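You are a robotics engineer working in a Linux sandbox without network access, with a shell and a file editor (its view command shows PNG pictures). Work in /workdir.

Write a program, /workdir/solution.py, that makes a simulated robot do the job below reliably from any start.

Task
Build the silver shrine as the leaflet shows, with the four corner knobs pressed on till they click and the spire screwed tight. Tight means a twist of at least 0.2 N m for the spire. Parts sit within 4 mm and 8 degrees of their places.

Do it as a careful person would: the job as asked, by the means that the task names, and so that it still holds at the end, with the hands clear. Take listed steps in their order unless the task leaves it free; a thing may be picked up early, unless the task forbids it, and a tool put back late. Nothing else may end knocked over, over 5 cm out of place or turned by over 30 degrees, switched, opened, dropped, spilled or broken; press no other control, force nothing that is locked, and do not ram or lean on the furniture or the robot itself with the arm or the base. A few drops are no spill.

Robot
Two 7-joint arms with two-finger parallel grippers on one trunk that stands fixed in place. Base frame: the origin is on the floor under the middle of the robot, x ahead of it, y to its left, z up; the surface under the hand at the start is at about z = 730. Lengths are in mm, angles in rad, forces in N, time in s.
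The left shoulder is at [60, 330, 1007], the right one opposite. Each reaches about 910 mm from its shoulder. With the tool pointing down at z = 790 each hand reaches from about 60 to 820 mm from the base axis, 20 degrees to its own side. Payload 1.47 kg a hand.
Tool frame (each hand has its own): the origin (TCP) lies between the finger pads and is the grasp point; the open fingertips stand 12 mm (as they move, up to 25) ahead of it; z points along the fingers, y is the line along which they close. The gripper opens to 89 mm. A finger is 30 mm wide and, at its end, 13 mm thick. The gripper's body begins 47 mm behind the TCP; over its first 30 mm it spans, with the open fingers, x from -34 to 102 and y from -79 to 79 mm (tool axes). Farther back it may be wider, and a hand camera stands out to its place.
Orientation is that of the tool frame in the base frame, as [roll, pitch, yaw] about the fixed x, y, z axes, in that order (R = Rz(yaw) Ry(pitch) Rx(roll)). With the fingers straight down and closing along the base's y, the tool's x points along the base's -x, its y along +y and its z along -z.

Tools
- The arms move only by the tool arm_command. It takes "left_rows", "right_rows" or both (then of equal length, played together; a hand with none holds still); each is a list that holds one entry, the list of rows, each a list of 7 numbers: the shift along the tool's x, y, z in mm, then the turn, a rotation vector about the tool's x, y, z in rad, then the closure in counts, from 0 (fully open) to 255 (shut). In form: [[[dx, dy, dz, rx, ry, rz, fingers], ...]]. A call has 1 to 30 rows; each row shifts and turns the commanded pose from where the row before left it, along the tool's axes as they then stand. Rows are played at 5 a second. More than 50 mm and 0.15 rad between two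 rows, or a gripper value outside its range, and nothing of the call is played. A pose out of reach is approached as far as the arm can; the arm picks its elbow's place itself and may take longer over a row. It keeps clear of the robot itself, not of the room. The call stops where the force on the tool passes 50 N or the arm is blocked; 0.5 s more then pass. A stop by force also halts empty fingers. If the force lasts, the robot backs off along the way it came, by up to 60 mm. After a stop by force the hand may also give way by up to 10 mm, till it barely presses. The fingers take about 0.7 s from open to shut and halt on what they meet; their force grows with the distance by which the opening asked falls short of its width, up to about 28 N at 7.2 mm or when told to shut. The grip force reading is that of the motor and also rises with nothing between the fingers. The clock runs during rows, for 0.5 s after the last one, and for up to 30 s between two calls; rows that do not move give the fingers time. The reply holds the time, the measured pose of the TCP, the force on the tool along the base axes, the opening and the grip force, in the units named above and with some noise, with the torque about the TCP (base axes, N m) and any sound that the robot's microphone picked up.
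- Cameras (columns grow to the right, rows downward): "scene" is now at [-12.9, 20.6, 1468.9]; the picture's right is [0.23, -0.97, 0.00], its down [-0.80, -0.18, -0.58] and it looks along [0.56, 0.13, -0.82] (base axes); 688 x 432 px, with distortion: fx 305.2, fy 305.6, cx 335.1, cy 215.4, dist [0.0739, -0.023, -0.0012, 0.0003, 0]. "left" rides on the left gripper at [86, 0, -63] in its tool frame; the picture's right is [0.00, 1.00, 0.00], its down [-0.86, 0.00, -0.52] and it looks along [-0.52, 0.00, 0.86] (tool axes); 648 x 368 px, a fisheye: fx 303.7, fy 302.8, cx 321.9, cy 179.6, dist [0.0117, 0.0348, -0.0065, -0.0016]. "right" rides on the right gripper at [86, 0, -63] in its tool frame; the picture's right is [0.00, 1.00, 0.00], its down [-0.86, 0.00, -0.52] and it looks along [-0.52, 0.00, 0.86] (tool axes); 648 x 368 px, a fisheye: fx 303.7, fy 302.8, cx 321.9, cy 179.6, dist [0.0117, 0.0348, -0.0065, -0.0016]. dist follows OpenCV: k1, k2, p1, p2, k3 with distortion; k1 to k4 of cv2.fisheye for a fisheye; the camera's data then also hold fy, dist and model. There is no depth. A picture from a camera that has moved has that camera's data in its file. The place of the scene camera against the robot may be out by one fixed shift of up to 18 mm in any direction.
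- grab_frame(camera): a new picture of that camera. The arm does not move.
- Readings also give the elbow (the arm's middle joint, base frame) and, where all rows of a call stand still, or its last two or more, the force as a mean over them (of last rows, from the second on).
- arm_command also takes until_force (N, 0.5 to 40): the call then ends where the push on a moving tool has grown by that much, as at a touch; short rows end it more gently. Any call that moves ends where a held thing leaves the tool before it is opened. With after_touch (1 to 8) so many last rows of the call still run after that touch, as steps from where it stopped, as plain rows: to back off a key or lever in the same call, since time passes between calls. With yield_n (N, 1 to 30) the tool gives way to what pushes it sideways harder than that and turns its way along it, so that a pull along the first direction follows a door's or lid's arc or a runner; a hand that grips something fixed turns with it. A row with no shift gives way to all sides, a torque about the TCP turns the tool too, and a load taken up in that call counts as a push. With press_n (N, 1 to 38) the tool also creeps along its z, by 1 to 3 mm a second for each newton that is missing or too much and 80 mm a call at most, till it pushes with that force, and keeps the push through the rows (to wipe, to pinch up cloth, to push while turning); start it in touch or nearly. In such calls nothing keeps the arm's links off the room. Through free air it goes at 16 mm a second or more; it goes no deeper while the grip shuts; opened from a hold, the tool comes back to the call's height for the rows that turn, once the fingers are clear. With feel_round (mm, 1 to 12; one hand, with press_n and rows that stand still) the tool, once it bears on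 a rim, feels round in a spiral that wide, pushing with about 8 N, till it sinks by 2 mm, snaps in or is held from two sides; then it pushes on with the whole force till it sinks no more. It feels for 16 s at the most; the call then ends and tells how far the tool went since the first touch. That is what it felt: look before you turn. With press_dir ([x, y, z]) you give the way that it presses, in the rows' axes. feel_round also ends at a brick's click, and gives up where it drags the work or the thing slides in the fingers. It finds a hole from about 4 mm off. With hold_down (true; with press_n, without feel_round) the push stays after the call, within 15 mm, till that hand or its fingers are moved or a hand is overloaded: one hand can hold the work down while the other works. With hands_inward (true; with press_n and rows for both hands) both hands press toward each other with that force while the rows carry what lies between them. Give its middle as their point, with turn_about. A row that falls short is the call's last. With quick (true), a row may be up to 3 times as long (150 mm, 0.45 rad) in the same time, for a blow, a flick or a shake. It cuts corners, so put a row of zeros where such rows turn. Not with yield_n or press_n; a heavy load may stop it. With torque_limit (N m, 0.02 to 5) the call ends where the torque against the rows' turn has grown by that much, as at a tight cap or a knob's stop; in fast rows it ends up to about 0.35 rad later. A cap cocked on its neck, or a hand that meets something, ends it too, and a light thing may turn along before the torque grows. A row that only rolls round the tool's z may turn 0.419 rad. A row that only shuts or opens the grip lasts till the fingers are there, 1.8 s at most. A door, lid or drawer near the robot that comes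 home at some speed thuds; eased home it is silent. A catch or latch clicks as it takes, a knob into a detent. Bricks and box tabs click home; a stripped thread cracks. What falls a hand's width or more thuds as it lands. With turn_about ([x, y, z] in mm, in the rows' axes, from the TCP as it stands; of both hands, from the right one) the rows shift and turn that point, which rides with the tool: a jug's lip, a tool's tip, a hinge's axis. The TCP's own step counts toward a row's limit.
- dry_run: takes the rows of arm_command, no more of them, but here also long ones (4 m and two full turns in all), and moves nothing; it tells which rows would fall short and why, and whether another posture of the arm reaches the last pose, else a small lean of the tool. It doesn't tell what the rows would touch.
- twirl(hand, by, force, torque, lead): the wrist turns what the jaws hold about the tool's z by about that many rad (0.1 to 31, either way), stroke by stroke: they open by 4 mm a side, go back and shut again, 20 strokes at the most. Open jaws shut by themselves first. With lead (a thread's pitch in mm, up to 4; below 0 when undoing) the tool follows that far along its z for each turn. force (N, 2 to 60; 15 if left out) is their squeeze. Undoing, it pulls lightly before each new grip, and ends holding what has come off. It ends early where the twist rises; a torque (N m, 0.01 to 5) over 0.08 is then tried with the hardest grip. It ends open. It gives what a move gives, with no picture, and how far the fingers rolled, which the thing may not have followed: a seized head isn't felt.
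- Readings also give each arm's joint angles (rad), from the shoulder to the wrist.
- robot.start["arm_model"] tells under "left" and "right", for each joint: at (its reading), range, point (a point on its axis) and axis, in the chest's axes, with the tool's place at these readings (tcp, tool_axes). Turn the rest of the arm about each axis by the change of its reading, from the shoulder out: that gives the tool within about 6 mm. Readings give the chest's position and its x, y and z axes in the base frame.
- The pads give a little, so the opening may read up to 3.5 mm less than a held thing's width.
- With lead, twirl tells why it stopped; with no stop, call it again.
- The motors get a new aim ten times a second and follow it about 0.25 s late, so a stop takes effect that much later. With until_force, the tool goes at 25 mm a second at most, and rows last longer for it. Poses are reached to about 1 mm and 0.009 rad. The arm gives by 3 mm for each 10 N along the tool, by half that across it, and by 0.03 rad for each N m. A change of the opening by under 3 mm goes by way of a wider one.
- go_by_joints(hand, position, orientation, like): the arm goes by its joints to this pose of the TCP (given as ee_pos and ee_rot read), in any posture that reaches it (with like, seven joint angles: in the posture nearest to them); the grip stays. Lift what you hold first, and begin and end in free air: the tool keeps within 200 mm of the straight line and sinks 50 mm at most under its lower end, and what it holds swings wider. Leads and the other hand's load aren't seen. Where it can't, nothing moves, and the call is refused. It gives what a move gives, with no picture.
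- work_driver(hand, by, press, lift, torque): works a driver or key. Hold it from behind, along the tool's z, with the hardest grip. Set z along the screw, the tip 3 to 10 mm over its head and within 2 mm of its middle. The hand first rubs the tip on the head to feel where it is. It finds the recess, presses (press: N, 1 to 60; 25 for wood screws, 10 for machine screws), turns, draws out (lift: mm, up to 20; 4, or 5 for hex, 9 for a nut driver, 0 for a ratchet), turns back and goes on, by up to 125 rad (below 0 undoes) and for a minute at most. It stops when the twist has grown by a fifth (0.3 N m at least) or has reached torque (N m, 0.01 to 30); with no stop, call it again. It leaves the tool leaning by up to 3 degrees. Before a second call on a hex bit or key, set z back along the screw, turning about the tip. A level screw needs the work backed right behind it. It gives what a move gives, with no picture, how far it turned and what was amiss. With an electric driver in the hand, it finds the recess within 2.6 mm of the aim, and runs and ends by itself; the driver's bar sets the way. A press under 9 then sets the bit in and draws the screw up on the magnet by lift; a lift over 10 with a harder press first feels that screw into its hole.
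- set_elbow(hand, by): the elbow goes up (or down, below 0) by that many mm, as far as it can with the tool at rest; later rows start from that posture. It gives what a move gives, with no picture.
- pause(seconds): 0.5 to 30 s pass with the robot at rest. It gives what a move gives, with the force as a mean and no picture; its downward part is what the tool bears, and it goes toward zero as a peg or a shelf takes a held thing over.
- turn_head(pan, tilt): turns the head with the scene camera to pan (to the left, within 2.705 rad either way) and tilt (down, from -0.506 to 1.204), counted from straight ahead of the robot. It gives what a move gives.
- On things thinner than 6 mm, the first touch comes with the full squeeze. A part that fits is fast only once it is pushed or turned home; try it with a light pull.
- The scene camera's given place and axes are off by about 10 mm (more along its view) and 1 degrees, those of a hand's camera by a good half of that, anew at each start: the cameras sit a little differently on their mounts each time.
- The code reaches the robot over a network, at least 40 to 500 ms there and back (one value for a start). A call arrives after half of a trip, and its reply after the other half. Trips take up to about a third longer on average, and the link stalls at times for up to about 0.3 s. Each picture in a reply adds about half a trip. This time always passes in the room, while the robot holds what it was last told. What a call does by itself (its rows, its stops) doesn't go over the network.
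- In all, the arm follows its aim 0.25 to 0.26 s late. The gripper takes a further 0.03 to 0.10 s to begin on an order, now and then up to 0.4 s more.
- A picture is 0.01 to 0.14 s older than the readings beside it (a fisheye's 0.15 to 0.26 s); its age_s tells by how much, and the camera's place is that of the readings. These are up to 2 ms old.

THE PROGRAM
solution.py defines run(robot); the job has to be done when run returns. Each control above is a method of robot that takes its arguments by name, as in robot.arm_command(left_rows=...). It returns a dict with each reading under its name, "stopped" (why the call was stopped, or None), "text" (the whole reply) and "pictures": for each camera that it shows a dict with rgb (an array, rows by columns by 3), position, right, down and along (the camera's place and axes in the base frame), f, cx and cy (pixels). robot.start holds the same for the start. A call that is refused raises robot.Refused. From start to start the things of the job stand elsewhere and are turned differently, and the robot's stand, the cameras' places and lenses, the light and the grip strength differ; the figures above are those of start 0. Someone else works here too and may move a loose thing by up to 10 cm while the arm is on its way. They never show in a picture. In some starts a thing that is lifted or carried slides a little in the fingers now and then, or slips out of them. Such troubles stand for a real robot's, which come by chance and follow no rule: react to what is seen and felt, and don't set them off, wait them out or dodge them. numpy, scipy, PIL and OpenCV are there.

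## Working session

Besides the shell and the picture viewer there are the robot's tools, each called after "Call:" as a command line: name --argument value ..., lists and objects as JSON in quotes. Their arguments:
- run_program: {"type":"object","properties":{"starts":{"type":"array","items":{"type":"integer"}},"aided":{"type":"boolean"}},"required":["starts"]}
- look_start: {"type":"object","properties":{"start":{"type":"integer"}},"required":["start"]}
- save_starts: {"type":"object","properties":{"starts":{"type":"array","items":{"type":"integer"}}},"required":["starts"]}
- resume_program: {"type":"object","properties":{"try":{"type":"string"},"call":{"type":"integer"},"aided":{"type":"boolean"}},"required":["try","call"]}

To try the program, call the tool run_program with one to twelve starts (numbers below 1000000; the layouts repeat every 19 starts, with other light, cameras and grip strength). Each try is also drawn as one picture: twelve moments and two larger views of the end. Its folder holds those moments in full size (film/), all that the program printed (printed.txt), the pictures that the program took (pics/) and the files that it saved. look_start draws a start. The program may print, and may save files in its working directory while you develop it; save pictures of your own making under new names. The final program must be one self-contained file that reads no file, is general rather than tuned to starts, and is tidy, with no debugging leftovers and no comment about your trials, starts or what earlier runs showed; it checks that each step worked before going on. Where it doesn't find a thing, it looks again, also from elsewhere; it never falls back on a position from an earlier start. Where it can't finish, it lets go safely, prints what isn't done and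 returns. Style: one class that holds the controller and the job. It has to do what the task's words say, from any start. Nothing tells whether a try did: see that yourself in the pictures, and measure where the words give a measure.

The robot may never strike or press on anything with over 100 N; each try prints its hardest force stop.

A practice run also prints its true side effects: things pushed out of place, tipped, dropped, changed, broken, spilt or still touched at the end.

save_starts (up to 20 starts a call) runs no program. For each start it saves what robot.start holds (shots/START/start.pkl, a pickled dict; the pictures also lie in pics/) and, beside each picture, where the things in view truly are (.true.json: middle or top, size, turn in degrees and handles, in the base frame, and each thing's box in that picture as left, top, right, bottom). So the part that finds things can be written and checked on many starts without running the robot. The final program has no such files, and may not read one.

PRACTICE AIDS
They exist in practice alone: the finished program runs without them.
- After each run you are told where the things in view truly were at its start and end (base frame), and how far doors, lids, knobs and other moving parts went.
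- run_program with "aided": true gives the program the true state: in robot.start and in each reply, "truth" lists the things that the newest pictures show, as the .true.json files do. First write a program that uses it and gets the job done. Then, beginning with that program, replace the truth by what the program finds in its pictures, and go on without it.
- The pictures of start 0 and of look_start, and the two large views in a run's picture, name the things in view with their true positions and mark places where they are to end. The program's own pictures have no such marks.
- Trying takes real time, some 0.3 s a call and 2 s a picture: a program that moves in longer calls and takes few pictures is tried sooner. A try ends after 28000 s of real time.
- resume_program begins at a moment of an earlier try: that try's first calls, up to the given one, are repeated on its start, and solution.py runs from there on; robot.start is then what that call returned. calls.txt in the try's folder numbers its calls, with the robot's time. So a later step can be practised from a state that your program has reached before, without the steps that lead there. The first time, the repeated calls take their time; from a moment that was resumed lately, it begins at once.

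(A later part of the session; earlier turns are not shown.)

```bash
cd /workdir; sed -n 900,1420p final.py
```

```text
                normal_matrix = slopes.T @ (slopes * weight[:, None]) + np.eye(len(x))
                step = np.linalg.solve(normal_matrix, slopes.T @ (weight * offset) - x)
            x += step
        support = strength * np.exp(-0.5 * ((offset - slopes @ step) / 0.8) ** 2)
        return Record(x=x[:count] * sigma, score=support.sum() / max(len(support), 0.3 * total, 1),
                      scores=[support[source == i].mean() if (source == i).sum() > 20 else np.nan
                              for i in range(len(views))])

    def refine(self, shape, guess, views, sigma, spreads=(6, 4, 2.5, 1.5, 1.2), relief=None, axes=np.eye(4)):
        """Fits a pose near the guess; sigma holds the shifts along and the turns about the axes."""
        pivot = pose(apply(guess, shape.middle), axes[:3, :3])
        local = inv(pivot) @ guess
        before = {id(view): inv(self.eye(view)) @ pivot for view in views}
        result = self.fit(shape, views, lambda x, view: before[id(view)] @ twist(x) @ local, sigma, spreads, relief)
        result.pose = pivot @ twist(result.x) @ local
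        return result

    def best_views(self, views, point, count, relief=None):
        """The views that show a point from nearest and from the most different sides."""
        offers = []
        for view in views:
            eye = self.eye(view)
            circle = project(view.lens, apply(inv(eye), point + ring(0, 0, 15)))
            if sample(view.masks["clear"], circle[None]).mean() > 0.8 and (
                    relief is None or in_sight(relief, point[None], eye[:3, 3])[0]):
                offers.append((view, eye[:3, 3] - point))
        chosen = []
        while offers and len(chosen) < count:
            worth = [min([norm(unit(ray) - unit(c[1])) for c in chosen] + [0.6]) / norm(ray) for _, ray in offers]
            chosen.append(offers.pop(np.argmax(worth)))
        return [view for view, _ in chosen]

    def scan(self, name, views, z, allowed=lambda point: True):
        """Poses, the likeliest first, where a map at height z shows the kind's main rectangle."""
        shape, step = KINDS[name], 5
        corner = shape.skins[shape.material][0].max(0)
        x, y = np.mgrid[150:850:step, -550:700:step]
        votes = self.votes(views, shape.material, np.stack([x, y, np.full(x.shape, z)], -1))
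        reach = int(norm(corner[:2]) + 20) // step
        u, v = step * np.mgrid[-reach:reach + 1, -reach:reach + 1]
        yaws, responses = np.arange(0, np.pi, 12 / norm(corner)), []
        for yaw in yaws:
            beyond = np.maximum(abs(u * np.cos(yaw) + v * np.sin(yaw)) - corner[0],
                                abs(v * np.cos(yaw) - u * np.sin(yaw)) - corner[1])
            inner, outer = beyond < 0, (beyond > 5) & (beyond < 22)
            responses.append(cv2.filter2D(votes, -1, np.float32(inner / inner.sum() - outer / outer.sum()),
                                          borderType=cv2.BORDER_CONSTANT))
        response, yaw = np.max(responses, 0), yaws[np.argmax(responses, 0)]
        peaks = np.argwhere((response == cv2.dilate(response, np.ones((21, 21)))) & (response > 0.25))
        peaks = [(i, j) for i, j in peaks if allowed(np.array([x[i, j], y[i, j], z]))]
        return [pose((x[i, j], y[i, j], z - corner[2]), yaw[i, j] + flip)
                for i, j in sorted(peaks, key=lambda p: -response[p[0], p[1]])[:3]
                for flip in (0, np.pi)[:3 - shape.turns]]

    def spots(self, shape, views, mask, known):
        """Points, the likeliest first, where the views' masks agree on a lump that is none of the known pieces."""
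        step = 3
        x, y = np.meshgrid(*[np.arange(m - r, m + r, step) for m, r in zip(self.tray.pose[:2, 3], (260, 500))],
                           indexing="ij")
        floor, size = heights(self.relief(), np.stack([x, y], -1)), min(np.median(shape.size), 45) / step
        floor = cv2.erode(floor, np.ones((3, 3)))
        views = [self.masked(view, known, 3) for view in views]
        levels, responses = np.arange(TABLE_Z + 8, self.deck().pose[2, 3] + 80, 7), []
        for z in levels:
            votes = self.votes(views, mask, np.stack([x, y, np.full(x.shape, z)], -1))
            lump = cv2.GaussianBlur(votes, (0, 0), size / 4) - 0.7 * cv2.GaussianBlur(votes, (0, 0), size)
            responses.append(lump * (z > floor + 1) * (z < floor + max(36, 0.7 * shape.size.max())))
        response, z = np.max(responses, 0), levels[np.argmax(responses, 0)]
        response = np.float32(response * (response > 0.12))
        if shape.size.max() > 60:
            response = cv2.GaussianBlur(response ** 4, (0, 0), shape.size.max() / (5 * step)) ** 0.25
        peaks = np.argwhere((response == cv2.dilate(response, np.ones((7, 7)))) & (response > 0.05))
        points = [np.array([x[i, j], y[i, j], z[i, j]]) for i, j in sorted(peaks, key=lambda p: -response[p[0], p[1]])]
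        return sorted(points, key=lambda point: sum(norm((point - blank)[:2]) < 25 for blank in self.blanks))

    def recognise(self, shape, point, reach, views, relief):
        """Poses, the likeliest first, in which a part that rests near a point matches the pictures' edges."""
        grid = np.mgrid[-reach:reach:3.0, -reach:reach:3.0, :1].reshape(3, -1).T
        grid = point + grid[norm(grid, axis=1) < reach]
        maps = [edge_maps(view, shape.material) * (view.masks["clear"] > 0) for view in views]
        befores, props, outlines, offers = [inv(self.eye(view)) for view in views], spread_out(shape.points, 40), {}, []
        for attitude in attitudes(shape):
            centred, stencils = attitude @ pose(-shape.middle), []
            for view, before in zip(views, befores):
                seen = before @ shifted(centred, point)
                side = tuple(np.rint(5 * unit(seen[:3, 3] @ seen[:3, :3] + shape.middle)))
                if side not in outlines:
                    samples = outline(shape.skins[shape.material], seen)
                    outlines[side] = samples[::len(samples) // 48 + 1]
                stencils.append((apply(centred, outlines[side][:, :3]) @ before[:3, :3].T,
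                                 bearing(crossings(view, seen, outlines[side])[2].T)))
            spots = resting(relief, grid, apply(centred, props))
            for stride, keep in ((3, 30), (1, 1)):
                score = sum(match(edges, view.lens, apply(before, spots), points[::stride], normals[::stride])
                            for edges, view, before, (points, normals) in zip(maps, views, befores, stencils))
                spots = spots[np.argsort(-score)[:keep]]
            offers.append((score.max(), shifted(centred, spots[0])))
        return [where for _, where in sorted(offers, key=lambda offer: -offer[0])]

    def fit_with_mounts(self, shape, guess, views, spreads, apart=0.0):
        """Fits a level thing's place with the errors of the cameras' mounts and of the arms against each other."""
        def errors(x, hand):
            return SIDE[hand] * np.r_[x[4:6], 0], self.mounts[hand] @ twist(x[6:12] if hand == "left" else x[12:])

        def seen_by(x, view):
            offset, mount = errors(x, view.hand)
            return inv(shifted(view.given, offset) @ mount) @ guess @ pose(x[:3], x[3])

        sigma = [10, 10, 0.1, 0.05, apart, apart] + 2 * [5, 5, 5, 0.006, 0.006, 0.006]
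        result = self.fit(shape, views, seen_by, sigma, spreads)
        result.pose = guess @ pose(result.x[:3], result.x[3])
        result.offsets, result.mounts = ({hand: errors(result.x, hand)[i] for hand in SIDE} for i in (0, 1))
        return result

    # --------------------------------------------------------------- finding

    def photograph(self, hand, shown=None):
        """A new picture, in which the fingers and what they hold count as not seen, but for the part shown."""
        self.command("pause", seconds=0.5)
        self.command("grab_frame", camera=hand)
        view = read_picture(self.state["pictures"][hand], hand)
        view.tools = {h: self.tcp(h) for h in SIDE}
        view.hands = [apply(self.tcp(h), piece) for h in SIDE for piece in finger_pieces(min(self.width(h), OPEN))]
        view.hands += [apply(self.tcp(h) @ part.hold, piece) for h, part in self.held.items()
                       if part and part is not shown for piece in part.kind.pieces]
        return self.masked(view, view.hands, 4) if self.calibrated else view

    def viewpoint(self, hand, point, heading, distance, pitch):
        """A tool pose, clear and in reach, whose camera sees the point from about that side and distance."""
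        body, relief = self.body(hand), self.relief()
        wide, mark = widened(relief, 20) + 25, np.r_[point[:2], max(point[2], heights(relief, point))]
        options = itertools.product((0, 0.3, -0.3, 0.6, -0.6, 1.0, -1.0), (0, 0.35, -0.3, 0.65), (0, 40, 80, 140, 200))
        for turn, lean, more in sorted(options, key=lambda o: abs(o[0]) + abs(o[1]) * (1 + 4 * pitch) + o[2] / 150):
            frame = downward(point, heading + turn, pitch + lean) @ pose(-CAMERA - (distance + more) * GAZE)
            if (above(wide, apply(frame, body)) and in_sight(relief, mark[None], apply(frame, CAMERA))[0]
                    and self.strain(hand, frame, relief) < np.inf):
                return frame
        return None

    def look_at(self, hand, point, turns, distance, pitch=0.0):
        """Pictures of a point from several sides, which are counted from the side away from the shoulder."""
        self.park(OTHER[hand])
        if self.held[hand] is None and self.opening[hand] < 70:
            self.jaws(hand, 70)
        views = []
        for turn in turns:
            frame = self.viewpoint(hand, point, self.outward(hand, point) + turn, distance, pitch)
            if frame is not None and self.follow(hand, frame):
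                views.append(self.photograph(hand))
        if self.held[hand] is None:
            self.recent += views
        return views

    def survey(self, turn=0.0):
        """Pictures of the whole table from high above."""
        views = []
        for hand, spots in (("left", ((400, 380, -0.3), (600, 280, 0.3), (480, 120, 0))),
                            ("right", ((480, -50, 0), (600, -230, -0.3), (400, -330, 0.3)))):
            self.park(OTHER[hand])
            if self.held[hand] is None and self.opening[hand] < OPEN:
                self.jaws(hand, OPEN)
            for x, y, heading in spots:
                if self.follow(hand, downward((x, y, MAT_Z), heading + turn, 0.5) @ pose(-CAMERA - 430 * GAZE)):
                    views.append(self.photograph(hand))
        return views

    def on_tray(self, point, margin):
        return (abs(apply(inv(self.tray.pose), point)[:2]) < TRAY_HALF + margin).all()

    def locate_plate(self, name, views, z, *without):
        """The best fit of the platform or the canopy with its top at height z, or None."""
        shape, relief = KINDS[name], self.relief(*without) if self.calibrated else None
        others = [t.pose for t in self.things if t.name in ("platform", "canopy") and t.state == "loose"
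                  and not any(t is w for w in without)]
        fits = []
        for guess in self.scan(name, views, z, lambda p: self.on_tray(p, 20)
                               and all(norm(p[:2] - other[:2, 3]) > 100 for other in others)):
            best = self.best_views(views, apply(guess, shape.middle), 6)
            fits += [self.refine(shape, guess @ pose((0, y, 0)), best, (10, 10, 0.5, 0.003, 0.003, 0.08),
                                 (14, 8, 5, 3, 2, 1.5), relief) for y in (-12, 12) if best]
        fit = max(fits, key=lambda f: f.score, default=None)
        return fit if fit and fit.score > 0.15 else None

    def explore(self):
        """Finds the tray and the platform, calibrates the cameras on them and finds all else."""
        for turn in (0, 0.5, -0.5):
            views = self.survey(turn)
            fits = [self.fit_with_mounts(KINDS["tray"], guess, views, (16, 10, 6, 4, 2.5, 1.5))
                    for guess in self.scan("tray", views, MAT_Z)[:2]]
            tray = max(fits, key=lambda f: f.score, default=None)
            if tray is None or tray.score < 0.25:
                continue
            self.things, self.mounts = [], tray.mounts
            self.add("trunk", np.eye(4), "fixed")
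            self.tray = self.add("tray", tray.pose, "fixed")
            for name, places in RACKS.items():
                for place in places:
                    self.add(name, tray.pose @ place, "racked", self.tray)
            self.add("leaflet", self.locate_leaflet(views), "fixed")
            platform = self.locate_plate("platform", views, MAT_Z + PLATFORM_HEIGHT)
            if platform is None:
                continue
            self.platform = self.add("platform", platform.pose, "loose")
            close = self.calibrate()
            if close:
                views = [self.masked(view, view.hands, 4) for view in views + close]
                tray = self.refine(KINDS["tray"], tray.pose, views[:-len(close)], LEVEL, relief=self.relief(self.tray))
                self.update(self.tray, levelled(tray.pose, MAT_Z))
                for name, count in LOOSE.items():
                    for _ in range(count):
                        self.add(name, None, "lost")
                self.find_lost(views)
                return
        raise RuntimeError("the tray or the platform was not found")

    def locate_leaflet(self, views):
        """The leaflet stands behind the tray."""
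        fits = [self.refine(KINDS["leaflet"], self.tray.pose @ pose((x, 220, TABLE_Z - MAT_Z)), views,
                            (30, 15, 0.01, 0.001, 0.001, 0.06), (20, 12, 8, 5, 3, 2)) for x in (-80, -20, 40, 100)]
        return max(fits, key=lambda f: f.score).pose

    def calibrate(self):
        """Finds how both cameras sit, from pictures of the platform; returns these, or None."""
        middle, views = self.platform.pose[:3, 3], []
        for hand in ("right", "left"):
            self.park(OTHER[hand])
            for turn, pitch, height, ahead, aside in CALIBRATION_POSES:
                frame = downward(middle + height * UP, self.outward(hand, middle) + SIDE[hand] * turn, pitch)
                frame = shifted(frame, (frame[:3, 0] * (ahead - 90 * pitch) + frame[:3, 1] * aside) * (1, 1, 0))
                if self.posture(hand, frame) is not None and self.follow(hand, frame):
                    views.append(self.photograph(hand))
        fit = self.fit_with_mounts(KINDS["platform"], self.platform.pose, views, (14, 9, 6, 4, 2.5, 1.5, 1.2, 1.2), 1)
        if np.nanmin(fit.scores) < 0.08 or fit.score < 0.2:
            return None
        self.mounts, self.offsets, self.calibrated = fit.mounts, fit.offsets, True
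        self.update(self.platform, fit.pose)
        return views

    def move_shrine(self, where, share=1.0):
        """Moves the model of the shrine that share of the way to where its deck was seen."""
        deck = self.deck()
< truncated lines 242-274 >
...)
            if views and self.track_shrine(views) is not None:
                return
        raise RuntimeError(f"the {deck.name} was not found again")

    def settle(self, shape, guess, views, relief, spreads=(6, 4, 2.5, 1.5, 1.2)):
        """Fits a loose part freely; if it may stand upright or lie flat on what is under it, it is taken to."""
        fit = self.refine(shape, guess, views, (4, 4, 4, 0.15, 0.15, 0.15), spreads, relief)
        if shape.reversible and tilt(fit.pose) > QUARTER:
            fit.pose = fit.pose @ pose(2 * shape.middle, (np.pi, 0, 0))
        top = fit.pose[:3, 2] if shape.stands else fit.pose[:3, 1] * np.sign(fit.pose[2, 1])
        if top[2] > 0.97 and (shape.stands or shape.turns == 2):
            middle, turn = apply(fit.pose, shape.middle), unit(np.cross(top, UP)) * np.arccos(min(top[2], 1))
            flat = pose(middle, rot(turn) @ fit.pose[:3, :3]) @ pose(-shape.middle)
            sunk = np.median(heights(relief, middle + ring(0, 0, 2))) - apply(flat, shape.points)[:, 2].min()
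            level = self.refine(shape, shifted(flat, sunk * UP), views, LEVEL, (4, 2.5, 1.5, 1.2), relief)
            if level.score > 0.85 * fit.score or near(level.pose, fit.pose, 3.5, 0.1):
                return level
        return fit

    def homes(self, name):
        """The poses in the racks and on the shrine where a part of this kind can sit and none is known to."""
        poses = [self.tray.pose @ place for place in RACKS.get(name, [])]
        poses += [self.deck().pose @ place for part, base, places in STEPS for place in places
                  if part == name and base == self.deck().name]
        return [p for p in poses if not any(near(p, t.pose, 8, 4) for t in self.named(name, "racked", "mounted"))]

    def identify(self, name, point, views, relief, tries, reach=0):
        """The best fit of a kind of part to a lump seen near a point, however it may lie."""
        shape = KINDS[name]
        views = self.best_views(views, np.r_[point[:2], max(point[2], heights(relief, point)) + 5], 5, relief)
        if len(views) < 2:
            return Record(score=0)
        reach = max(reach, 8 + 0.1 * shape.size.max() + 0.4 * (shape.size.max() - np.median(shape.size)))
        fits = [self.settle(shape, guess, views, relief)
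                for guess in self.recognise(shape, point, reach, views[:3], relief)[:tries]]
        fits += [self.refine(shape, home, views, (1, 1, 1, 0.02, 0.02, 0.02), (2.5, 1.5, 1.2), relief)
                 for home in self.homes(name) if norm((home[:3, 3] - point)[:2]) < reach]
        fit = max(fits, key=lambda f: f.score)
        if not shape.turns:
            fit.pose = pose(fit.pose[:3, 3], bearing(fit.pose[:, 2])) @ pose(turn=(0, tilt(fit.pose), 0))
        return fit

    def find_lost(self, views):
        """Finds in these pictures what it can of the parts whose place is not known."""
        for canopy in self.named("canopy", "lost"):
            fit = self.locate_plate("canopy", views, MAT_Z + 12)
            if fit:
                canopy.pose, canopy.state = fit.pose, "loose"
        for material in ("red", "silver", "gold"):
            lost = [t for t in self.things if t.state == "lost" and t.kind.material == material]
            if not lost:
                continue
            names, relief, offers = sorted({t.name for t in lost}), self.relief(), []
            smallest = min((t.kind for t in lost), key=lambda shape: shape.size.prod())
            known = [apply(t.pose, piece) for t in self.things if t.state not in ("held", "lost")
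                     for piece in t.kind.skins.get(material, [])]
            for point in self.spots(smallest, views, material, known)[:len(lost) + 4]:
                offers += [(name, self.identify(name, point, views, relief, 3)) for name in names]
                if len(lost) == 1 and offers[-1][1].score > 0.25:
                    break
            for name, fit in sorted(offers, key=lambda offer: -offer[1].score):
                parts = self.named(name, "lost")
                if parts and fit.score > 0.15 and self.vacant(apply(fit.pose, KINDS[name].middle)):
                    parts[0].pose, parts[0].state = fit.pose, "seen"

    def vacant(self, point):
        """Whether no known part has its middle at this point."""
        return all(norm(self.centre(t) - point) > 14 for t in self.things if t.state not in ("held", "lost"))

    def examine(self, part, point):
        """Looks at a point from close by and from three sides, to see whether and just how a part lies there."""
        views = self.look_at(self.nearest(point), point, (-1.9, 0, 1.9), 150 + part.kind.size.max() / 2)
        fit = self.identify(part.name, point, views, self.relief(part), 6, 35 * (part.state == "lost"))
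        part.state = "lost"
        if fit.score > 0.17 and self.vacant(apply(fit.pose, part.kind.middle)):
            part.pose, part.state = fit.pose, "loose"
        else:
            self.blanks.append(point)

    def retrace(self, part, *also):
        """Looks for a part that has got away: where it was, where the last pictures have changed, and also there."""
        before, self.recent, part.state = self.recent[:1] + self.recent[1:][-3:], [], "lost"
        for earlier in before:
            self.park(OTHER[earlier.hand])
            self.jaws(earlier.hand, 70)
            if self.follow(earlier.hand, earlier.tools[earlier.hand]):
                self.recent.append(self.photograph(earlier.hand))
                self.recent[-1].masks["changed"] = changes(self.recent[-1], earlier)
        points = [self.centre(part)]
        if self.recent:
            spots = self.spots(part.kind, self.recent, "changed", [apply(part.pose, p) for p in part.kind.pieces])
            stayed = self.refine(part.kind, part.pose, self.recent, LEVEL, (2.5, 1.5), self.relief()).score > 0.2
            points = points + spots[:3] if stayed else spots[:3] + points
        for point in points + list(also):
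            if part.state == "lost":
                self.examine(part, point)

    def fit_hold(self, hand, views):
        """Finds in these pictures how a part sits between the fingers; False if they do not show it there."""
        part, fits = self.held[hand], []
        before = {id(view): inv(self.eye(view)) @ view.tools[hand] for view in views}
        for x, z in itertools.product((0, -8, 8), (0, 8, 16, 24)) if len(views) > 1 else [(0, 0)]:
            guess = shifted(part.hold, (x, 0, z))
            fits.append(self.fit(part.kind, views, lambda change, view: before[id(view)] @ twist(change) @ guess,
                                 (4, 0.2, 4, 0.005, 0.1, 0.05), (9, 6, 4, 2.5, 1.5, 1.2)))
            fits[-1].hold = twist(fits[-1].x) @ guess
        fit = max(fits, key=lambda f: f.score)
        if fit.score > 0.14 and not near(fit.hold, part.hold, 1, 0.012):
            part.hold, part.width = fit.hold, self.width(hand)
        return fit.score > 0.14

    def regard(self, hand):
        """Turns a held part before the other hand's camera, to see how it sits; False if it is not seen."""
        part, other, side = self.held[hand], OTHER[hand], SIDE[hand]
        spot = np.array([540, side * 120, 1130])
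        self.park(hand)
        self.jaws(other, OPEN)
        self.travel(other, downward(spot - 40 * UP, side, 1.5) @ pose(-CAMERA - 280 * GAZE))
        views = []
        for turn in (-1.3, 0, 1.3):
            self.travel(hand, downward(spot, side + turn))
            views.append(self.photograph(other, part))
        self.park(hand)
        views.append(self.photograph(hand, part))
        self.park(other)
        return self.fit_hold(hand, views)

    def seek(self, part, turn):
        """Looks for a lost part around where it was last, then all over the table."""
        views = []
        if part.pose is not None:
            point = np.r_[self.centre(part)[:2], MAT_Z + 20]
            views = self.look_at(self.nearest(point), point, turn + np.array([-2.2, -0.7, 0.7, 2.2]), 280)
            self.find_lost(views)
        if part.state == "lost":
            self.find_lost(views + self.survey(turn))

    # -------------------------------------------------------------- planning

    def crowding(self, reliefs, tool, narrow, wide):
        """A cost for how near the hand comes to things on its way to a pose; infinite if it touches."""
        points = apply(tool, hand_points(narrow, min(wide, OPEN)))
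        if approach(tool)[2] < 0.995:
            points = np.vstack([points, points[::2] + 20 * approach(tool)])
        allowance = 0.15 * (points[:, 2] - points[:, 2].min())
        cells, least = cell_of(points), np.inf
        for relief, (margin, cost) in zip(reliefs[::-1], MARGINS[::-1]):
            if (points[:, 2] - np.minimum(margin, allowance) < relief[cells] + 0.5).any():
                break
            least = cost
        return least

    def strain(self, hand, tool, relief):
        """A cost for how near to its limits the arm is at a tool pose; infinite if it cannot be there."""
        key = (hand, *np.rint(tool[:3, 3] / 8), *np.rint(30 * tool[:3, 1:3].ravel()))
        if key not in self.postures:
            self.postures[key] = self.posture(hand, tool)
        angles = self.postures[key]
        if angles is None or not above(relief, self.arm_points(hand, angles)):
            return np.inf
        snags = sum(hand == other and near(tool, where, 45, 0.3) for other, where in self.snags)
        return (0.1 * abs(angles[6]) + 3 * max(0, abs(angles[6]) - 2.5) + 4 * max(0, 0.85 - angles[3])
                + 2 * max(0, 0.5 - abs(angles[5])) + 2 * max(0, abs(angles[2]) - 0.6) + 3 * snags)

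    def rater(self, shape, ends, parts):
        """A function that rates a grip, by its number, on a part at one of these poses.

        The parts stand at the first of the poses. The function returns each
        hand's cost by heading, and the spare opening to use by heading.
        """
        @functools.lru_cache(None)
        def reliefs(index):
            relief = self.relief(*(parts[index:index + 1] if len(parts) > 1 else parts))
            return [widened(relief, margin) for margin, _ in MARGINS]

        @functools.lru_cache(None)
        def rate(end, number):
            hold, maps = shape.grips[number], reliefs(min(end, len(parts)))
            tools = ends[end] @ hold.tools
            costs, spares = np.full((2, len(tools)), np.inf), np.zeros(len(tools))
            corners = np.vstack(finger_pieces(hold.width))
            for i, tool in enumerate(tools):
                if slant(tool) == np.inf or not above(maps[-1], apply(tool, corners)):
                    continue
                cost, spares[i] = min((self.crowding(maps, tool, hold.width, hold.width + spare) + extra, spare)
                                      for spare, extra in ((18, 0), (8, 0.6)))
                if cost < np.inf:
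                    costs[:, i] = [cost + slant(tool) + self.strain(hand, tool, maps[0])
                                   + self.strain(hand, shifted(tool, 50 * approach(tool)), maps[0]) for hand in SIDE]
            return costs, spares

        return rate

    def plan_carry(self, parts, base, places, uses):
        """Chooses which part one hand carries to which place next, and how; None if none can."""
        shape = parts[0].kind
        ends = [part.pose for part in parts] + [base.pose @ place for place in places]
        rate, plans, costs = self.rater(shape, ends, parts), {}, np.full((len(parts), len(places)), 1e3)
        for i, j in np.ndindex(costs.shape):
            bounds = [hold.cost + slant(ends[i] @ hold.tools).min() + slant(ends[len(parts) + j] @ hold.tools).min()
                      if hold.use in uses else np.inf for hold in shape.grips]
            for number in np.argsort(bounds):
                if bounds[number] > costs[i, j] - 0.4:
                    break
                hold, (taking, spares) = shape.grips[number], rate(i, number)
                if bounds[number] - slant(ends[i] @ hold.tools).min() + taking.min() > costs[i, j] - 0.2:
                    continue
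                putting, rooms = rate(len(parts) + j, number)
                turn = hold.headings[:, None] - hold.headings
                total = hold.cost + taking[:, :, None] + putting[:, None] + mismatch(shape, turn)
                h, a, b = np.unravel_index(total.argmin(), total.shape)
                if total[h, a, b] < costs[i, j]:
                    costs[i, j], hand = total[h, a, b], list(SIDE)[h]
                    plans[i, j] = Record(part=parts[i], base=base, place=places[j], cost=costs[i, j], meeting=None,
                                         target=places[j] @ pose(turn=turn[b, a]),
                                         take=Record(hand=hand, grip=hold, tool=hold.tools[a], spare=spares[a]),
                                         put=Record(hand=hand, grip=hold, tool=hold.tools[a], spare=rooms[b]))
        return plans.get(min(zip(*linear_sum_assignment(costs)), key=lambda pair: costs[pair]))

    def stations(self, shape):
        """Roomy points on the mat, beside the tray and on the canopy, where a part could be put down."""
        relief = self.relief()
        room = 4 * cv2.distanceTransform(np.uint8(abs(relief - self.tray.pose[2, 3]) < 1)[::4, ::4], cv2.DIST_L2, 5)
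        points = [apply(self.tray.pose, (470, -30, TABLE_Z - MAT_Z))]
        points += [apply(canopy.pose, (x, 0, 12)) for canopy in self.named("canopy", "mounted") for x in (-62, 62)]
        for _ in range(4):
            i, j = np.unravel_index(room.argmax(), room.shape)
            points.append(np.r_[MAP_CORNER + (4 * i, 4 * j), self.tray.pose[2, 3]])
            cv2.circle(room, (int(j), int(i)), 25, 0, -1)
        return [p for p in points if abs(heights(relief, p + ring(0, 0, shape.size.max() / 2 + 4)) - p[2]).max() < 1.5]

    def meeting(self, take, put):
        """A pose in the air where both hands can grip a part at once in these ways; None if there is none."""
        gap = inv(take.tool) @ put.tool
        points = hand_points(put.grip.width, put.grip.width + put.spare)[::2]
        if any(in_hand(apply(pose((0, 0, a)) @ gap @ pose((0, 0, -b)), points), take.grip.width, 3)
               for a, b in ((0, 0), (0, 25), (25, 0), (0, 50), (50, 0))):
            return None
        across = unit(take.tool[:3, 2] - put.tool[:3, 2])
        aligned = pose(turn=Rotation.align_vectors([(0, -SIDE[take.hand], 0)], [across])[0].as_matrix())
        relief = widened(self.relief(), 20) + 25
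        for z, y in itertools.product((900, 970, 1040, 1110), (0, 100, -100)):
            offers = []
            for roll in around(12):
                where = pose((430, y, z), (0, roll, 0)) @ aligned
                tools = [(move.hand, where @ move.tool @ pose((0, 0, -back))) for move in (take, put) for back in (0, 80)]
                if all(slant(tool) < np.inf and above(relief, apply(tool, points)) for _, tool in tools):
```

```bash
cd /workdir; sed -n 1138,1178p final.py; echo ......; sed -n 1420,1640p final.py
```

```text
    def move_shrine(self, where, share=1.0):
        """Moves the model of the shrine that share of the way to where its deck was seen."""
        deck = self.deck()
        change = inv(deck.pose) @ levelled(where, deck.pose[2, 3])
        moved = deck.pose @ pose(share * change[:3, 3], share * bearing(change[:, 0]))
        self.update(self.platform, moved @ inv(deck.pose) @ self.platform.pose)

    def track_shrine(self, views):
        """Finds the shrine in these pictures; returns how far it has moved, or None if they do not show it."""
        deck = self.deck()
        relief, old = self.relief(deck), deck.pose
        fit, wider = (self.refine(deck.kind, old, views, (5, 5, 0.4, 0.002, 0.002, 0.04), spreads, relief)
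                      for spreads in ((2.5, 1.5, 1.2), (9, 6, 4, 2.5, 1.5, 1.2)))
        anywhere = self.locate_plate(deck.name, views, old[2, 3] + deck.kind.pieces[0][:, 2].max(),
                                     self.platform, *[t for t in self.things if t.state == "mounted"])
        if anywhere and anywhere.pose[:3, 0] @ old[:3, 0] > 0:
            anywhere = self.refine(deck.kind, anywhere.pose, views, LEVEL, (2.5, 1.5, 1.2), relief)
            wider = max(wider, anywhere, key=lambda f: f.score)
        if wider.score > 1.25 * fit.score:
            fit = wider
        if fit.score < 0.15:
            return None
        self.move_shrine(fit.pose, 0.6 if near(fit.pose, old, 1.5, 0.01) else 1)
        return norm((fit.pose - old)[:2, 3])

    def measure_shrine(self, hand, count=1):
        """Measures where the shrine stands from straight above, with more pictures if it has moved."""
        deck, views = self.deck(), []
        for turn in (0, 1.6, -1.6):
            views += self.look_at(hand, deck.pose[:3, 3], [turn], 270, OVERHEAD)
            moved = self.track_shrine(views) if len(views) >= count else None
            if moved is not None and (moved < 1.5 or len(views) > 2):
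                return
        for turn in (0, 0.5, -0.5):
            self.track_shrine(self.survey(turn))
            views = self.look_at(hand, deck.pose[:3, 3], (-1.6, 0, 1.6), 270, OVERHEAD)
            if views and self.track_shrine(views) is not None:
                return
        raise RuntimeError(f"the {deck.name} was not found again")

    def settle(self, shape, guess, views, relief, spreads=(6, 4, 2.5, 1.5, 1.2)):
......
                if all(slant(tool) < np.inf and above(relief, apply(tool, points)) for _, tool in tools):
                    offers.append((sum(self.strain(hand, tool, relief) + slant(tool) for hand, tool in tools), where))
            cost, where = min(offers, key=lambda offer: offer[0], default=(np.inf, None))
            if cost < np.inf:
                return where
        return None

    def plan_handover(self, part, base, places):
        """Chooses how one hand takes a part and gives it to the other, which mounts it; None if they cannot."""
        shape = part.kind
        rate = self.rater(shape, [part.pose] + [base.pose @ place for place in places], [part])
        takes, puts = [], []
        for (number, hold), (h, hand) in itertools.product(enumerate(shape.grips), enumerate(SIDE)):
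            costs, spares = rate(0, number)
            takes += [Record(hand=hand, grip=hold, tool=hold.tools[a], spare=spares[a], cost=hold.cost + costs[h, a])
                      for a in np.argsort(costs[h])[:2] if costs[h, a] < np.inf]
            for j in range(len(places)) if hold.use == "mount" and abs(hold.lean) < 0.5 else ():
                costs, spares = rate(1 + j, number)
                b = costs[h].argmin()
                puts += [Record(hand=hand, grip=hold, tool=tool, spare=spares[b], cost=hold.cost + costs[h, b],
                                place=places[j], turn=hold.headings[b] - heading)
                         for tool, heading in zip(hold.tools, hold.headings)
                         if costs[h, b] + mismatch(shape, hold.headings[b] - heading) < np.inf]
        pairs = [(take, put) for take in takes for put in puts if take.hand != put.hand
                 and take.tool[:3, 2] @ put.tool[:3, 2] < 0.3]
        for take, put in sorted(pairs, key=lambda pair: pair[0].cost + pair[1].cost)[:1500]:
            where = self.meeting(take, put)
            if where is not None:
                return Record(part=part, base=base, place=put.place, cost=take.cost + put.cost, meeting=where,
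                              target=put.place @ pose(turn=put.turn), take=take, put=put)
        return None

    def plan_regrip(self, part, upright):
        """Chooses how a part is put down where it can be gripped better, upright or as it lies; None if it cannot."""
        shape, poses = part.kind, []
        for point in self.stations(shape):
            if upright:
                poses.append(pose(point))
            elif point[2] < MAT_Z + 5 and norm((point - self.centre(part))[:2]) > 30:
                for turn in (2.4, -2.4):
                    lying = pose(turn=turn - bearing(part.pose[:, 2])) @ pose(turn=part.pose[:3, :3]) @ pose(-shape.middle)
                    poses.append(shifted(lying, point - apply(lying, shape.points)[:, 2].min() * UP))
        if not poses:
            return None
        return self.plan_carry([part], self.tray, [inv(self.tray.pose) @ where for where in poses],
                               ("mount", "stand") if upright else ("mount", "stand", "pass"))

    def slides(self, part):
        """Shifts, the best first, that take a part to where it has more room, or that at least stir it."""
        relief, points = self.relief(part), apply(part.pose, part.kind.points)
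        floor, passable = points[:, 2].min(), cv2.erode(relief, np.ones((5, 5)))
        room = np.minimum(cv2.distanceTransform(np.uint8(relief < floor + 5), cv2.DIST_L2, 5), 35)
        room = room + 0.3 * np.minimum(cv2.distanceTransform(np.uint8(relief < floor + 70), cv2.DIST_L2, 5), 90)
        offers = []
        for direction in ring(0, 0, 1, corners=24):
            way = [np.zeros(3)]
            while len(way) < 26 and above(passable, points + way[-1] + 5 * direction + 2 * UP) and (
                    heights(relief, self.centre(part) + way[-1] + 5 * direction + ring(0, 0, 14)) > floor - 5).all():
                way.append(way[-1] + 5 * direction)
            rooms = heights(room, np.array(way)[:, None] + points)
            gains = rooms.min(1) + rooms.mean(1) - 0.5 * np.arange(len(way))
            offers.append((gains.max() - gains[0], way[gains.argmax()]))
        shifts = [shift for gain, shift in sorted(offers, key=lambda offer: -offer[0]) if gain > 3]
        return shifts[:8] + list(ring(0, 0, 25, corners=6) @ pose(turn=len(self.snags))[:3, :3])

    def plan_drag(self, part):
        """Chooses how shut fingertips slide a part that cannot be gripped; None if they cannot."""
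        relief, body, middle = widened(self.relief(part), 2), hand_points(0, 0), self.centre(part)
        surface, tips = self.relief(), body[body[:, 2] > fingertip(0) - 10]
        spots = middle + np.vstack([np.zeros(3), *[ring(0, 0, radius, corners=8) for radius in (4, 8, 16)]])
        touches = []
        for heading, lean in itertools.product(around(12), LEANS[:9]):
            frame = touching((0, 0, 0), heading, lean)
            for spot in resting(surface, spots, apply(frame, tips)):
                tool = shifted(frame, spot)
                if spot[2] < middle[2] + 30 and above(relief, apply(shifted(tool, -1.5 * UP), body)):
                    touches.append((norm((spot - middle)[:2]) / 3 + slant(tool), tool))
        touches.sort(key=lambda touch: touch[0])
        for shift, (_, tool) in itertools.product(self.slides(part), touches[:200]):
            way = [shifted(tool, share * shift) for share in np.linspace(0, 1, 8)]
            if all(above(relief, apply(frame, body)) for frame in way):
                costs = {hand: sum(self.strain(hand, frame, relief) for frame in (shifted(tool, 50 * UP), tool, way[-1]))
                         for hand in SIDE}
                if min(costs.values()) < 9:
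                    return Record(part=part, hand=min(costs, key=costs.get), tool=tool, shift=shift)
        return None

    def plan_over(self, hands, tools, opening, part):
        """The easiest of these hands and tool poses, all pointing down, that keeps clear of all but a part."""
        relief = widened(self.relief(part), 2)
        offers = [(self.strain(hand, tool, relief) + self.strain(hand, shifted(tool, 60 * UP), relief), hand, tool)
                  for hand in hands for tool in tools if above(relief, apply(tool, hand_points(opening, opening)))]
        cost, hand, tool = min(offers, key=lambda offer: offer[0], default=(np.inf, None, None))
        if cost == np.inf:
            raise RuntimeError(f"the {part.name} is out of reach")
        return hand, tool

    def plan_brace(self, canopy, turner):
        """Chooses how a hand bears down on the canopy, clear of the other one as that turns about the point turner."""
        relief, offers = widened(self.relief(), 3), []
        ways = [(40, 0), (40, np.pi), (10, 0), (10, np.pi), (0, QUARTER), (0, -QUARTER)]
        for (opening, roll), heading, lean in itertools.product(ways, around(24), (0.65, 0.8, 0.95, 1.1, 1.3)):
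            frame = touching((0, 0, 0), heading, lean, opening, roll)
            body = apply(frame, hand_points(opening, opening)) + 3 * UP
            body = np.vstack([body, body[::3] - 55 * frame[:3, 2], body[::3] - 110 * frame[:3, 2]])
            for x, y in itertools.product((-64, 64, -78, 78), (0, -18, 18)):
                spot = apply(canopy.pose, (x, y, 12))
                if (spot - turner)[:2] @ frame[:2, 2] > 25:
                    continue
                points = body + (spot - turner)
                swept = np.where(points[:, 2] > 35, 122, 62) * (points[:, 2] > -35)
                if (np.hypot(*points.T[:2]) >= swept).all() and above(relief, body + spot):
                    tool = shifted(frame, spot)
                    far = shifted(tool, 8 * UP) @ pose((0, 0, -110))
                    cost = abs(y) / 40 + abs(x) / 30 + (40 - opening) / 40 + abs(lean - 0.95)
                    offers += [Record(hand=hand, tool=tool, far=far, opening=opening, cost=cost + side * tool[1, 2])
                               for hand, side in SIDE.items()]
        best = Record(cost=np.inf)
        for offer in sorted(offers, key=lambda offer: offer.cost):
            if offer.cost < best.cost:
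                offer.cost += self.strain(offer.hand, offer.tool, relief) + self.strain(offer.hand, offer.far, relief)
                best = min(best, offer, key=lambda offer: offer.cost)
        if best.cost == np.inf:
            raise RuntimeError("the canopy cannot be held")
        return best

    def plan(self, parts, base, places):
        """The next move of one of the parts: to its place if it can go there, else to where it can be regripped."""
        plan = self.plan_carry(parts, base, places, ("mount",))
        for part in parts:
            plan = (plan or part.kind.stands and self.plan_regrip(part, True) or self.plan_handover(part, base, places)
                    or tilt(part.pose) > 0.5 and self.plan_regrip(part, False))
        return plan or None

    # -------------------------------------------------------------- handling

    def rise(self, part, tool):
        """How far the hand must go from a part for the fingers to be well over it."""
        top = apply(part.pose, part.kind.points)[:, 2].max()
        return max(50, top + 15 - apply(tool, np.vstack(finger_pieces(18)))[:, 2].min())

    def inspect(self, plan):
        """Looks closely at a part and ends over it, ready to grip; False if the plan no longer suits."""
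        hand, part = plan.take.hand, plan.part
        tool, middle = part.pose @ plan.take.tool, self.centre(part)
        side = np.angle(np.exp(1j * (bearing(tool[:, 1]) + QUARTER - self.outward(hand, middle))))
        turns = side - np.copysign((1.5,) if part.state == "racked" else (3.0, 1.5), side)
        views = self.look_at(hand, middle, turns, 150 + part.kind.size.max() / 2)
        self.travel(hand, shifted(tool, self.rise(part, tool) * approach(tool)))
        views.append(self.photograph(hand))
        relief = self.relief(part)
        if part.state == "racked":
            fit = max((self.refine(part.kind, part.pose, views, LEVEL, spreads, relief)
                       for spreads in ((2.5, 1.5, 1.2), (6, 4, 2.5, 1.5, 1.2))), key=lambda f: f.score)
        else:
            fit = self.settle(part.kind, part.pose, views, relief)
        if fit.score < 0.12 or (part.state == "loose" and fit.scores[-1] < 0.08):
            part.state, part.carrier = "lost", None
            return False
        suits = near(part.pose, fit.pose, 6, 0.15)
        part.pose = fit.pose
        return suits

    def close_on(self, part, move, tool):
        """Shuts the fingers on a part whose grip is at that tool pose; False if it is not between them."""
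        slack = inv(self.tcp(move.hand)) @ tool
        self.jaws(move.hand, 0)
        if abs(self.width(move.hand) - move.grip.width) > 2.5:
            self.jaws(move.hand, move.grip.width + move.spare)
            return False
        part.hold = twist((slack[0, 3], 0, slack[2, 3], 0, rotvec(slack)[1], 0)) @ inv(move.tool)
        part.state, part.carrier, part.grip, part.slipped = "held", None, move.grip, False
        self.held[move.hand], part.width = part, self.width(move.hand)
        return True

    def take(self, plan):
        """Grips a part from where inspect has left the hand and lifts it clear."""
        hand, part = plan.take.hand, plan.part
        tool = part.pose @ plan.take.tool
        hover = shifted(tool, self.rise(part, tool) * approach(tool))
        self.jaws(hand, plan.take.grip.width + plan.take.spare)
        if not (self.trim(hand, hover, 1.5)
                and not self.line(hand, shifted(tool, 3 * approach(tool)), step=10, until_force=5)
                and self.trim(hand, tool) and self.close_on(part, plan.take, tool)):
            self.line(hand, hover, step=10, until_force=10)
            self.snags.append((hand, tool))
            part.state, part.carrier = "seen", None
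            raise RuntimeError(f"the {part.name} could not be gripped")
        stuck = self.line(hand, shifted(self.tcp(hand), 25 * UP), step=5, until_force=15)
        if stuck or self.line(hand, shifted(self.tcp(hand), 20 * UP), step=10) or not self.holds(hand):
            raise RuntimeError(f"the {part.name} did not come up")

    def hand_over(self, plan):
        """Gives the held part to the other hand."""
        giver, taker, part = plan.take.hand, plan.put.hand, plan.part
        back = pose((0, 0, -80))
        self.jaws(taker, plan.put.grip.width + plan.put.spare)
        self.travel(giver, plan.meeting @ inv(part.hold))
        tool = self.tcp(giver) @ part.hold @ plan.put.tool
        self.travel(taker, tool @ back)
        if (self.line(taker, tool, step=10, until_force=5) or not self.trim(taker, tool)
                or not self.holds(giver) or not self.close_on(part, plan.put, tool)):
            self.line(taker, tool @ back, step=10)
            self.snags.append((taker, tool))
            raise RuntimeError(f"the {part.name} could not be handed over")
        self.held[giver] = None
        part.pose = pose(self.centre(part), (plan.base.pose @ plan.target)[:3, :3]) @ pose(-part.kind.middle)
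        self.jaws(giver, plan.take.grip.width + 10)
        self.line(giver, self.tcp(giver) @ back, step=10, until_force=8)
        self.park(giver)

    def glance(self, hand):
        """Checks with one picture that the shrine is where it was measured, and corrects by a little."""
        deck = self.deck()
        fit = self.refine(deck.kind, deck.pose, [self.photograph(hand)], (1.5, 1.5, 0.3, 0.002, 0.002, 0.008),
                          (2.5, 1.5, 1.2), self.relief(deck))
        if fit.score < 0.12 or not near(fit.pose, deck.pose, 2, 0.02):
            return False
        self.move_shrine(fit.pose, 0.5)
        return True
```

```bash
cd /workdir; sed -n 1640,1935p final.py
```

```text
    def sink(self, hand, goal, feel):
        """Lowers a held part into its place, feeling for it if need be; True once it sits."""
        part, clicks = self.held[hand], self.clicks
        entry, down = part.kind.entry, (-goal[2, :3]).tolist()

        def gap():
            return self.tcp(hand)[2, 3] - goal[2, 3]

        def push(force):
            return self.line(hand, shifted(self.tcp(hand), -(gap() + 7) * UP), step=2, until_force=force)

        def sits():
            by_pin = part.name == "pillar" and part.width - self.width(hand) > 6
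            clicked = part.name == "knob" and self.clicks > clicks
            return self.holds(hand) and (clicked or gap() < part.kind.slack + 25 * by_pin)

        def stuck():
            return self.holds(hand) and not sits() and gap() < entry + 5

        start = shifted(goal, (entry + 4) * UP)
        if self.line(hand, start, step=8, until_force=5) or not self.trim(hand, start, 0.4):
            return sits()
        for height in np.arange(entry - 16, 3, -20):
            if self.line(hand, shifted(goal, height * UP), step=2, until_force=5):
                break
        if not self.holds(hand) or not self.line(hand, shifted(goal, -7 * UP), step=2, until_force=5):
            return False
        if self.holds(hand) and (self.clicks <= clicks if part.name == "knob" else gap() > 1.5):
            push(10)
        if stuck():
            circles = np.vstack([(0, 0, 0), *[ring(0, 0, radius, corners=8) for radius in (0.8, 1.4)], np.zeros((2, 3))])
            self.play(hand, [self.row(hand, (*step, 0, 0, 0)) for step in np.diff(circles, axis=0) @ goal[:3, :3]],
                      press_n=6, press_dir=down)
            if feel and stuck():
                self.play(hand, [self.row(hand)] * 2, press_n=8, feel_round=4, press_dir=down)
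            if self.holds(hand) and gap() < entry - 3:
                push(6)
        return sits()

    def put(self, plan):
        """Carries the held part to its place and seats it; the fingers stay on it."""
        hand, part = plan.put.hand, plan.part
        blocks_view, hover = part.name == "canopy", part.kind.entry + 25

        def goal(height=0.0):
            return shifted(plan.base.pose @ plan.target @ inv(part.hold), height * UP)

        for attempt in range(3):
            if attempt:
                if not self.regard(hand):
                    raise RuntimeError(f"the {part.name} is not seen between the fingers")
                if not above(self.relief(), apply(goal(1), hand_points(self.width(hand), self.width(hand) + 6))):
                    raise RuntimeError(f"the {part.name} sits askew between the fingers")
                self.measure_shrine(OTHER[hand] if blocks_view else hand, 2)
                self.park(OTHER[hand])
            self.travel(hand, goal(hover))
            if blocks_view:
                self.fit_hold(hand, [self.photograph(hand, part)])
            elif not attempt and not self.glance(hand):
                self.measure_shrine(hand, 2)
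                self.travel(hand, goal(hover))
            if self.sink(hand, goal(), attempt > 0):
                return
            if not self.holds(hand):
                raise RuntimeError(f"the {part.name} slipped out")
            self.line(hand, shifted(self.tcp(hand), hover * UP), step=4, until_force=15)
        self.snags.append((hand, goal()))
        raise RuntimeError(f"the {part.name} did not go into its place")

    def release(self, hand, spare):
        """Opens the fingers on a part that is borne by something else, and lifts the hand off it."""
        part, tool = self.held[hand], self.tcp(hand)
        self.jaws(hand, self.width(hand) + spare)
        part.pose, part.state, self.held[hand] = tool @ part.hold, "seen", None
        self.recent, self.blanks = [], []
        self.line(hand, shifted(tool, self.rise(part, tool) * approach(tool)), step=10, until_force=8)

    def set_down(self, hand, where, spare):
        """Lowers the held part at this pose until something bears it, and lets go."""
        tool = where @ inv(self.held[hand].hold)
        self.travel(hand, shifted(tool, 35 * UP))
        if not self.line(hand, shifted(tool, 12 * UP), step=5, until_force=4):
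            self.trim(hand, shifted(tool, 12 * UP), 1)
            self.line(hand, shifted(tool, -25 * UP), step=2, until_force=4)
        self.release(hand, spare)

    def drag(self, plan):
        """Slides a part under the shut fingertips, and looks where it has gone."""
        hand, part = plan.hand, plan.part
        self.park(OTHER[hand])
        self.jaws(hand, 0)
        self.travel(hand, shifted(plan.tool, 50 * UP))
        self.line(hand, shifted(plan.tool, 8 * UP), step=10, until_force=4)
        self.trim(hand, shifted(plan.tool, 8 * UP))
        if self.line(hand, shifted(plan.tool, -25 * UP), step=2, until_force=3):
            self.line(hand, shifted(self.tcp(hand), plan.shift), step=4, press_n=4,
                      press_dir=(-self.tcp(hand)[2, :3]).tolist())
        self.line(hand, shifted(self.tcp(hand), 50 * UP), step=10)
        self.snags.append((hand, plan.tool))
        part.pose = shifted(part.pose, plan.shift)
        self.retrace(part)

    def press_knobs(self):
        """Presses on the knobs with a fingertip, the newest first, until all have clicked."""
        knobs = sorted(self.named("knob", "mounted"), key=lambda knob: -knob.since)
        self.measure_shrine(self.nearest(self.deck().pose[:3, 3]), 2)
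        for knob in knobs:
            top = apply(knob.pose, (0, 0, knob.kind.size[2]))
            hand, tool = self.plan_over(SIDE, [touching(top, h, 0) @ pose((0, 4.5, 0)) for h in around(16)], 0, knob)
            self.park(OTHER[hand])
            self.jaws(hand, 0)
            self.travel(hand, shifted(tool, 30 * UP))
            self.trim(hand, shifted(tool, 12 * UP))
            for force in (10, 18):
                if self.clicks < len(knobs):
                    self.line(hand, shifted(tool, -10 * UP), step=2, until_force=force)
            gap = self.tcp(hand)[2, 3] - tool[2, 3]
            self.line(hand, shifted(tool, 40 * UP), step=8)
            if abs(gap) > 5:
                knob.state, knob.carrier = "seen", None
                raise RuntimeError("a knob is not down on its pin")
            if self.clicks >= len(knobs):
                return
        if self.attempts["knobs clicked"] > 2:
            print("All knobs are pressed down, but not each was heard to click.")
            self.clicks = len(knobs)

    def brace(self, plan):
        """Bears down on the canopy with two fingertips, so that a twist cannot wring it off its pillars."""
        hand = plan.hand
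        if (self.line(hand, shifted(plan.tool, 8 * UP), step=15, until_force=6)
                or not self.line(hand, shifted(plan.tool, -8 * UP), step=2, until_force=4)):
            raise RuntimeError("the canopy was not met where it had been seen")
        self.play(hand, [self.row(hand)] * 8, press_n=18, hold_down=True, press_dir=(-self.tcp(hand)[2, :3]).tolist())

    def screw(self, hand, point):
        """Twirls the spire, with the tool at this point, until the twist shows it to be tight."""
        for torque, higher in 6 * [(0.25, 0)] + [(0.25, 2), (0.24, -1), (0.22, 1), (0.22, 3)]:
            self.jaws(hand, SPIRE_OPENING)
            self.trim(hand, downward(point + higher * UP, bearing(self.tcp(hand)[:, 0])))
            if "torque asked for" in str(self.command("twirl", hand=hand, by=7, lead=1, force=28, torque=torque)):
                return
        raise RuntimeError("the spire does not get tight")

    def tighten(self):
        """Screws the spire tight with one hand while the other holds the canopy."""
        spire, canopy = self.named("spire")[0], self.deck()
        lift = (fingertip(spire.kind.size[0]) + SPIRE_SHOULDER) * UP
        plan = self.plan_brace(canopy, spire.pose[:3, 3] + lift)
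        hand, helper = OTHER[plan.hand], plan.hand
        tools = [downward(spire.pose[:3, 3] + lift, heading) for heading in around(16)]
        tool = self.plan_over([hand], tools, SPIRE_OPENING, spire)[1]
        self.park(helper)
        self.jaws(helper, plan.opening)
        self.jaws(hand, SPIRE_OPENING)
        self.travel(hand, shifted(tool, 60 * UP))
        if not self.glance(hand):
            self.measure_shrine(hand, 2)
            return
        tool[:3, 3] = spire.pose[:3, 3] + lift
        self.snags.append((helper, plan.tool))
        if not self.follow(helper, plan.far):
            raise RuntimeError("the hand finds no way to the canopy")
        try:
            self.trim(hand, shifted(tool, 50 * UP))
            if self.line(hand, tool, step=8, until_force=5) or not self.trim(hand, tool, 0.3):
                raise RuntimeError("the spire was not met where it had been seen")
            self.brace(plan)
            self.jaws(hand, 0)
            if abs(self.width(hand) - spire.kind.size[0]) > 3.5:
                spire.state, spire.carrier = "seen", None
                raise RuntimeError("the spire is not on its rod")
            self.screw(hand, tool[:3, 3])
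            self.tight = True
        finally:
            self.jaws(hand, SPIRE_OPENING)
            self.line(helper, shifted(self.tcp(helper), 10 * UP), step=5)
            self.line(helper, plan.far, step=15)
            self.line(hand, shifted(self.tcp(hand), 60 * UP), step=10, until_force=8)
            self.park(helper)

    # ------------------------------------------------------------------- job

    def mount(self, part, base, place):
        part.state, part.carrier, part.place, part.since = "mounted", base, place, self.state["t"]

    def carry(self, plan):
        """Carries out a plan, from the grip to the check that the part sits."""
        hand, part = plan.put.hand, plan.part
        self.take(plan)
        if plan.meeting is not None:
            self.hand_over(plan)
        if plan.base is self.tray:
            self.set_down(hand, plan.base.pose @ plan.target, plan.put.spare)
            return
        self.put(plan)
        self.release(hand, min(plan.put.spare, 10))
        high = (part.pose - plan.base.pose @ plan.target)[2, 3] > 3
        part.pose = plan.base.pose @ plan.target
        if not (high and part.name == "cushion"):
            self.mount(part, plan.base, plan.place)
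        if part.name != "spire":
            self.measure_shrine(hand)

    def advance(self, name, base, places):
        """Gets one more part of a kind toward one of its free places."""
        base = self.named(base)[0]
        for part in self.named(name, "lost"):
            if part.state == "lost":
                self.seek(part, 0.5 * (self.attempts[name] % 3 - 1))
        for part in self.named(name, "seen"):
            self.examine(part, self.centre(part))
        for part, place in itertools.product(self.named(name, "loose"), places):
            off = self.centre(part) - apply(base.pose @ place, part.kind.middle)
            if norm(off[:2]) < 2.5 and abs(off[2]) < 2 and tilt(part.pose) < 0.08:
                self.mount(part, base, place)
                return
        on_shrine = [part for part in self.named(name, "loose")
                     if norm((self.centre(part) - base.pose[:3, 3])[:2]) < 110 and self.centre(part)[2] > MAT_Z + 30]
        parts = on_shrine or self.named(name, "loose") or self.named(name, "racked")
        if not parts:
            raise RuntimeError(f"the {name} was not found")
        plan = self.plan(parts, base, places)
        if plan is None:
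            for part in self.named(name, "loose"):
                slide = self.plan_drag(part)
                if slide:
                    self.drag(slide)
                    return
                part.state = "seen"
            raise RuntimeError(f"there is no way to bring the {name} to its place")
        if name == "canopy":
            self.measure_shrine(plan.put.hand, 2)
        if self.inspect(plan):
            self.carry(plan)

    def free_hands(self):
        """After a mishap, sets down what is still held and looks for what has slipped out."""
        for hand in SIDE:
            part = self.held[hand]
            if part is None:
                continue
            self.jaws(hand, 0)
            if self.holds(hand):
                spot = resting(self.relief(), part.pose[None, :3, 3], part.kind.points @ part.pose[:3, :3].T)[0]
                self.park(OTHER[hand])
                self.set_down(hand, pose(spot, part.pose[:3, :3]), 10)
                continue
            last = apply(self.tcp(hand) @ part.hold, part.kind.middle)
            self.held[hand], part.state = None, "lost"
            self.jaws(hand, self.width(hand) + 10)
            if self.tcp(hand)[2, 3] < heights(widened(self.relief(), 30), last) + 60:
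                self.line(hand, shifted(self.tcp(hand), 60 * UP), step=10, until_force=8)
            self.retrace(part, np.r_[last[:2], heights(self.relief(), last) + 10])

    def duties(self):
        """What is still to be done, in the leaflet's order: a name for each thing, and the action that gets it on."""
        duties = {}
        for name, base, places in STEPS:
            mounted = self.named(name, "mounted")
            free = [place for place in places if not any(part.place is place for part in mounted)]
            if name == "knob" and self.clicks < len(mounted):
                duties["knobs clicked"] = self.press_knobs
            if free:
                duties[name] = functools.partial(self.advance, name, base, free)
        if not self.tight:
            duties["spire tight"] = self.tighten
        return duties

    def attempt(self, action):
        try:
            action()
        except (RuntimeError, self.robot.Refused) as error:
            print("Trouble:", error)
            return False
        return True

    def run(self):
        explored = self.attempt(self.explore)
        while explored and self.duties():
            name, action = next(iter(self.duties().items()))
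            self.attempts[name] += 1
            if self.attempts[name] > 10 + 2 * len(self.named(name)):
                break
            if self.attempt(self.free_hands):
                self.attempt(action)
        self.attempt(self.free_hands)
        for hand in SIDE:
            self.attempt(functools.partial(self.park, hand))
        if self.duties():
            print("Not done:", ", ".join(self.duties()))


def run(robot):
    ShrineBuilder(robot).run()
```

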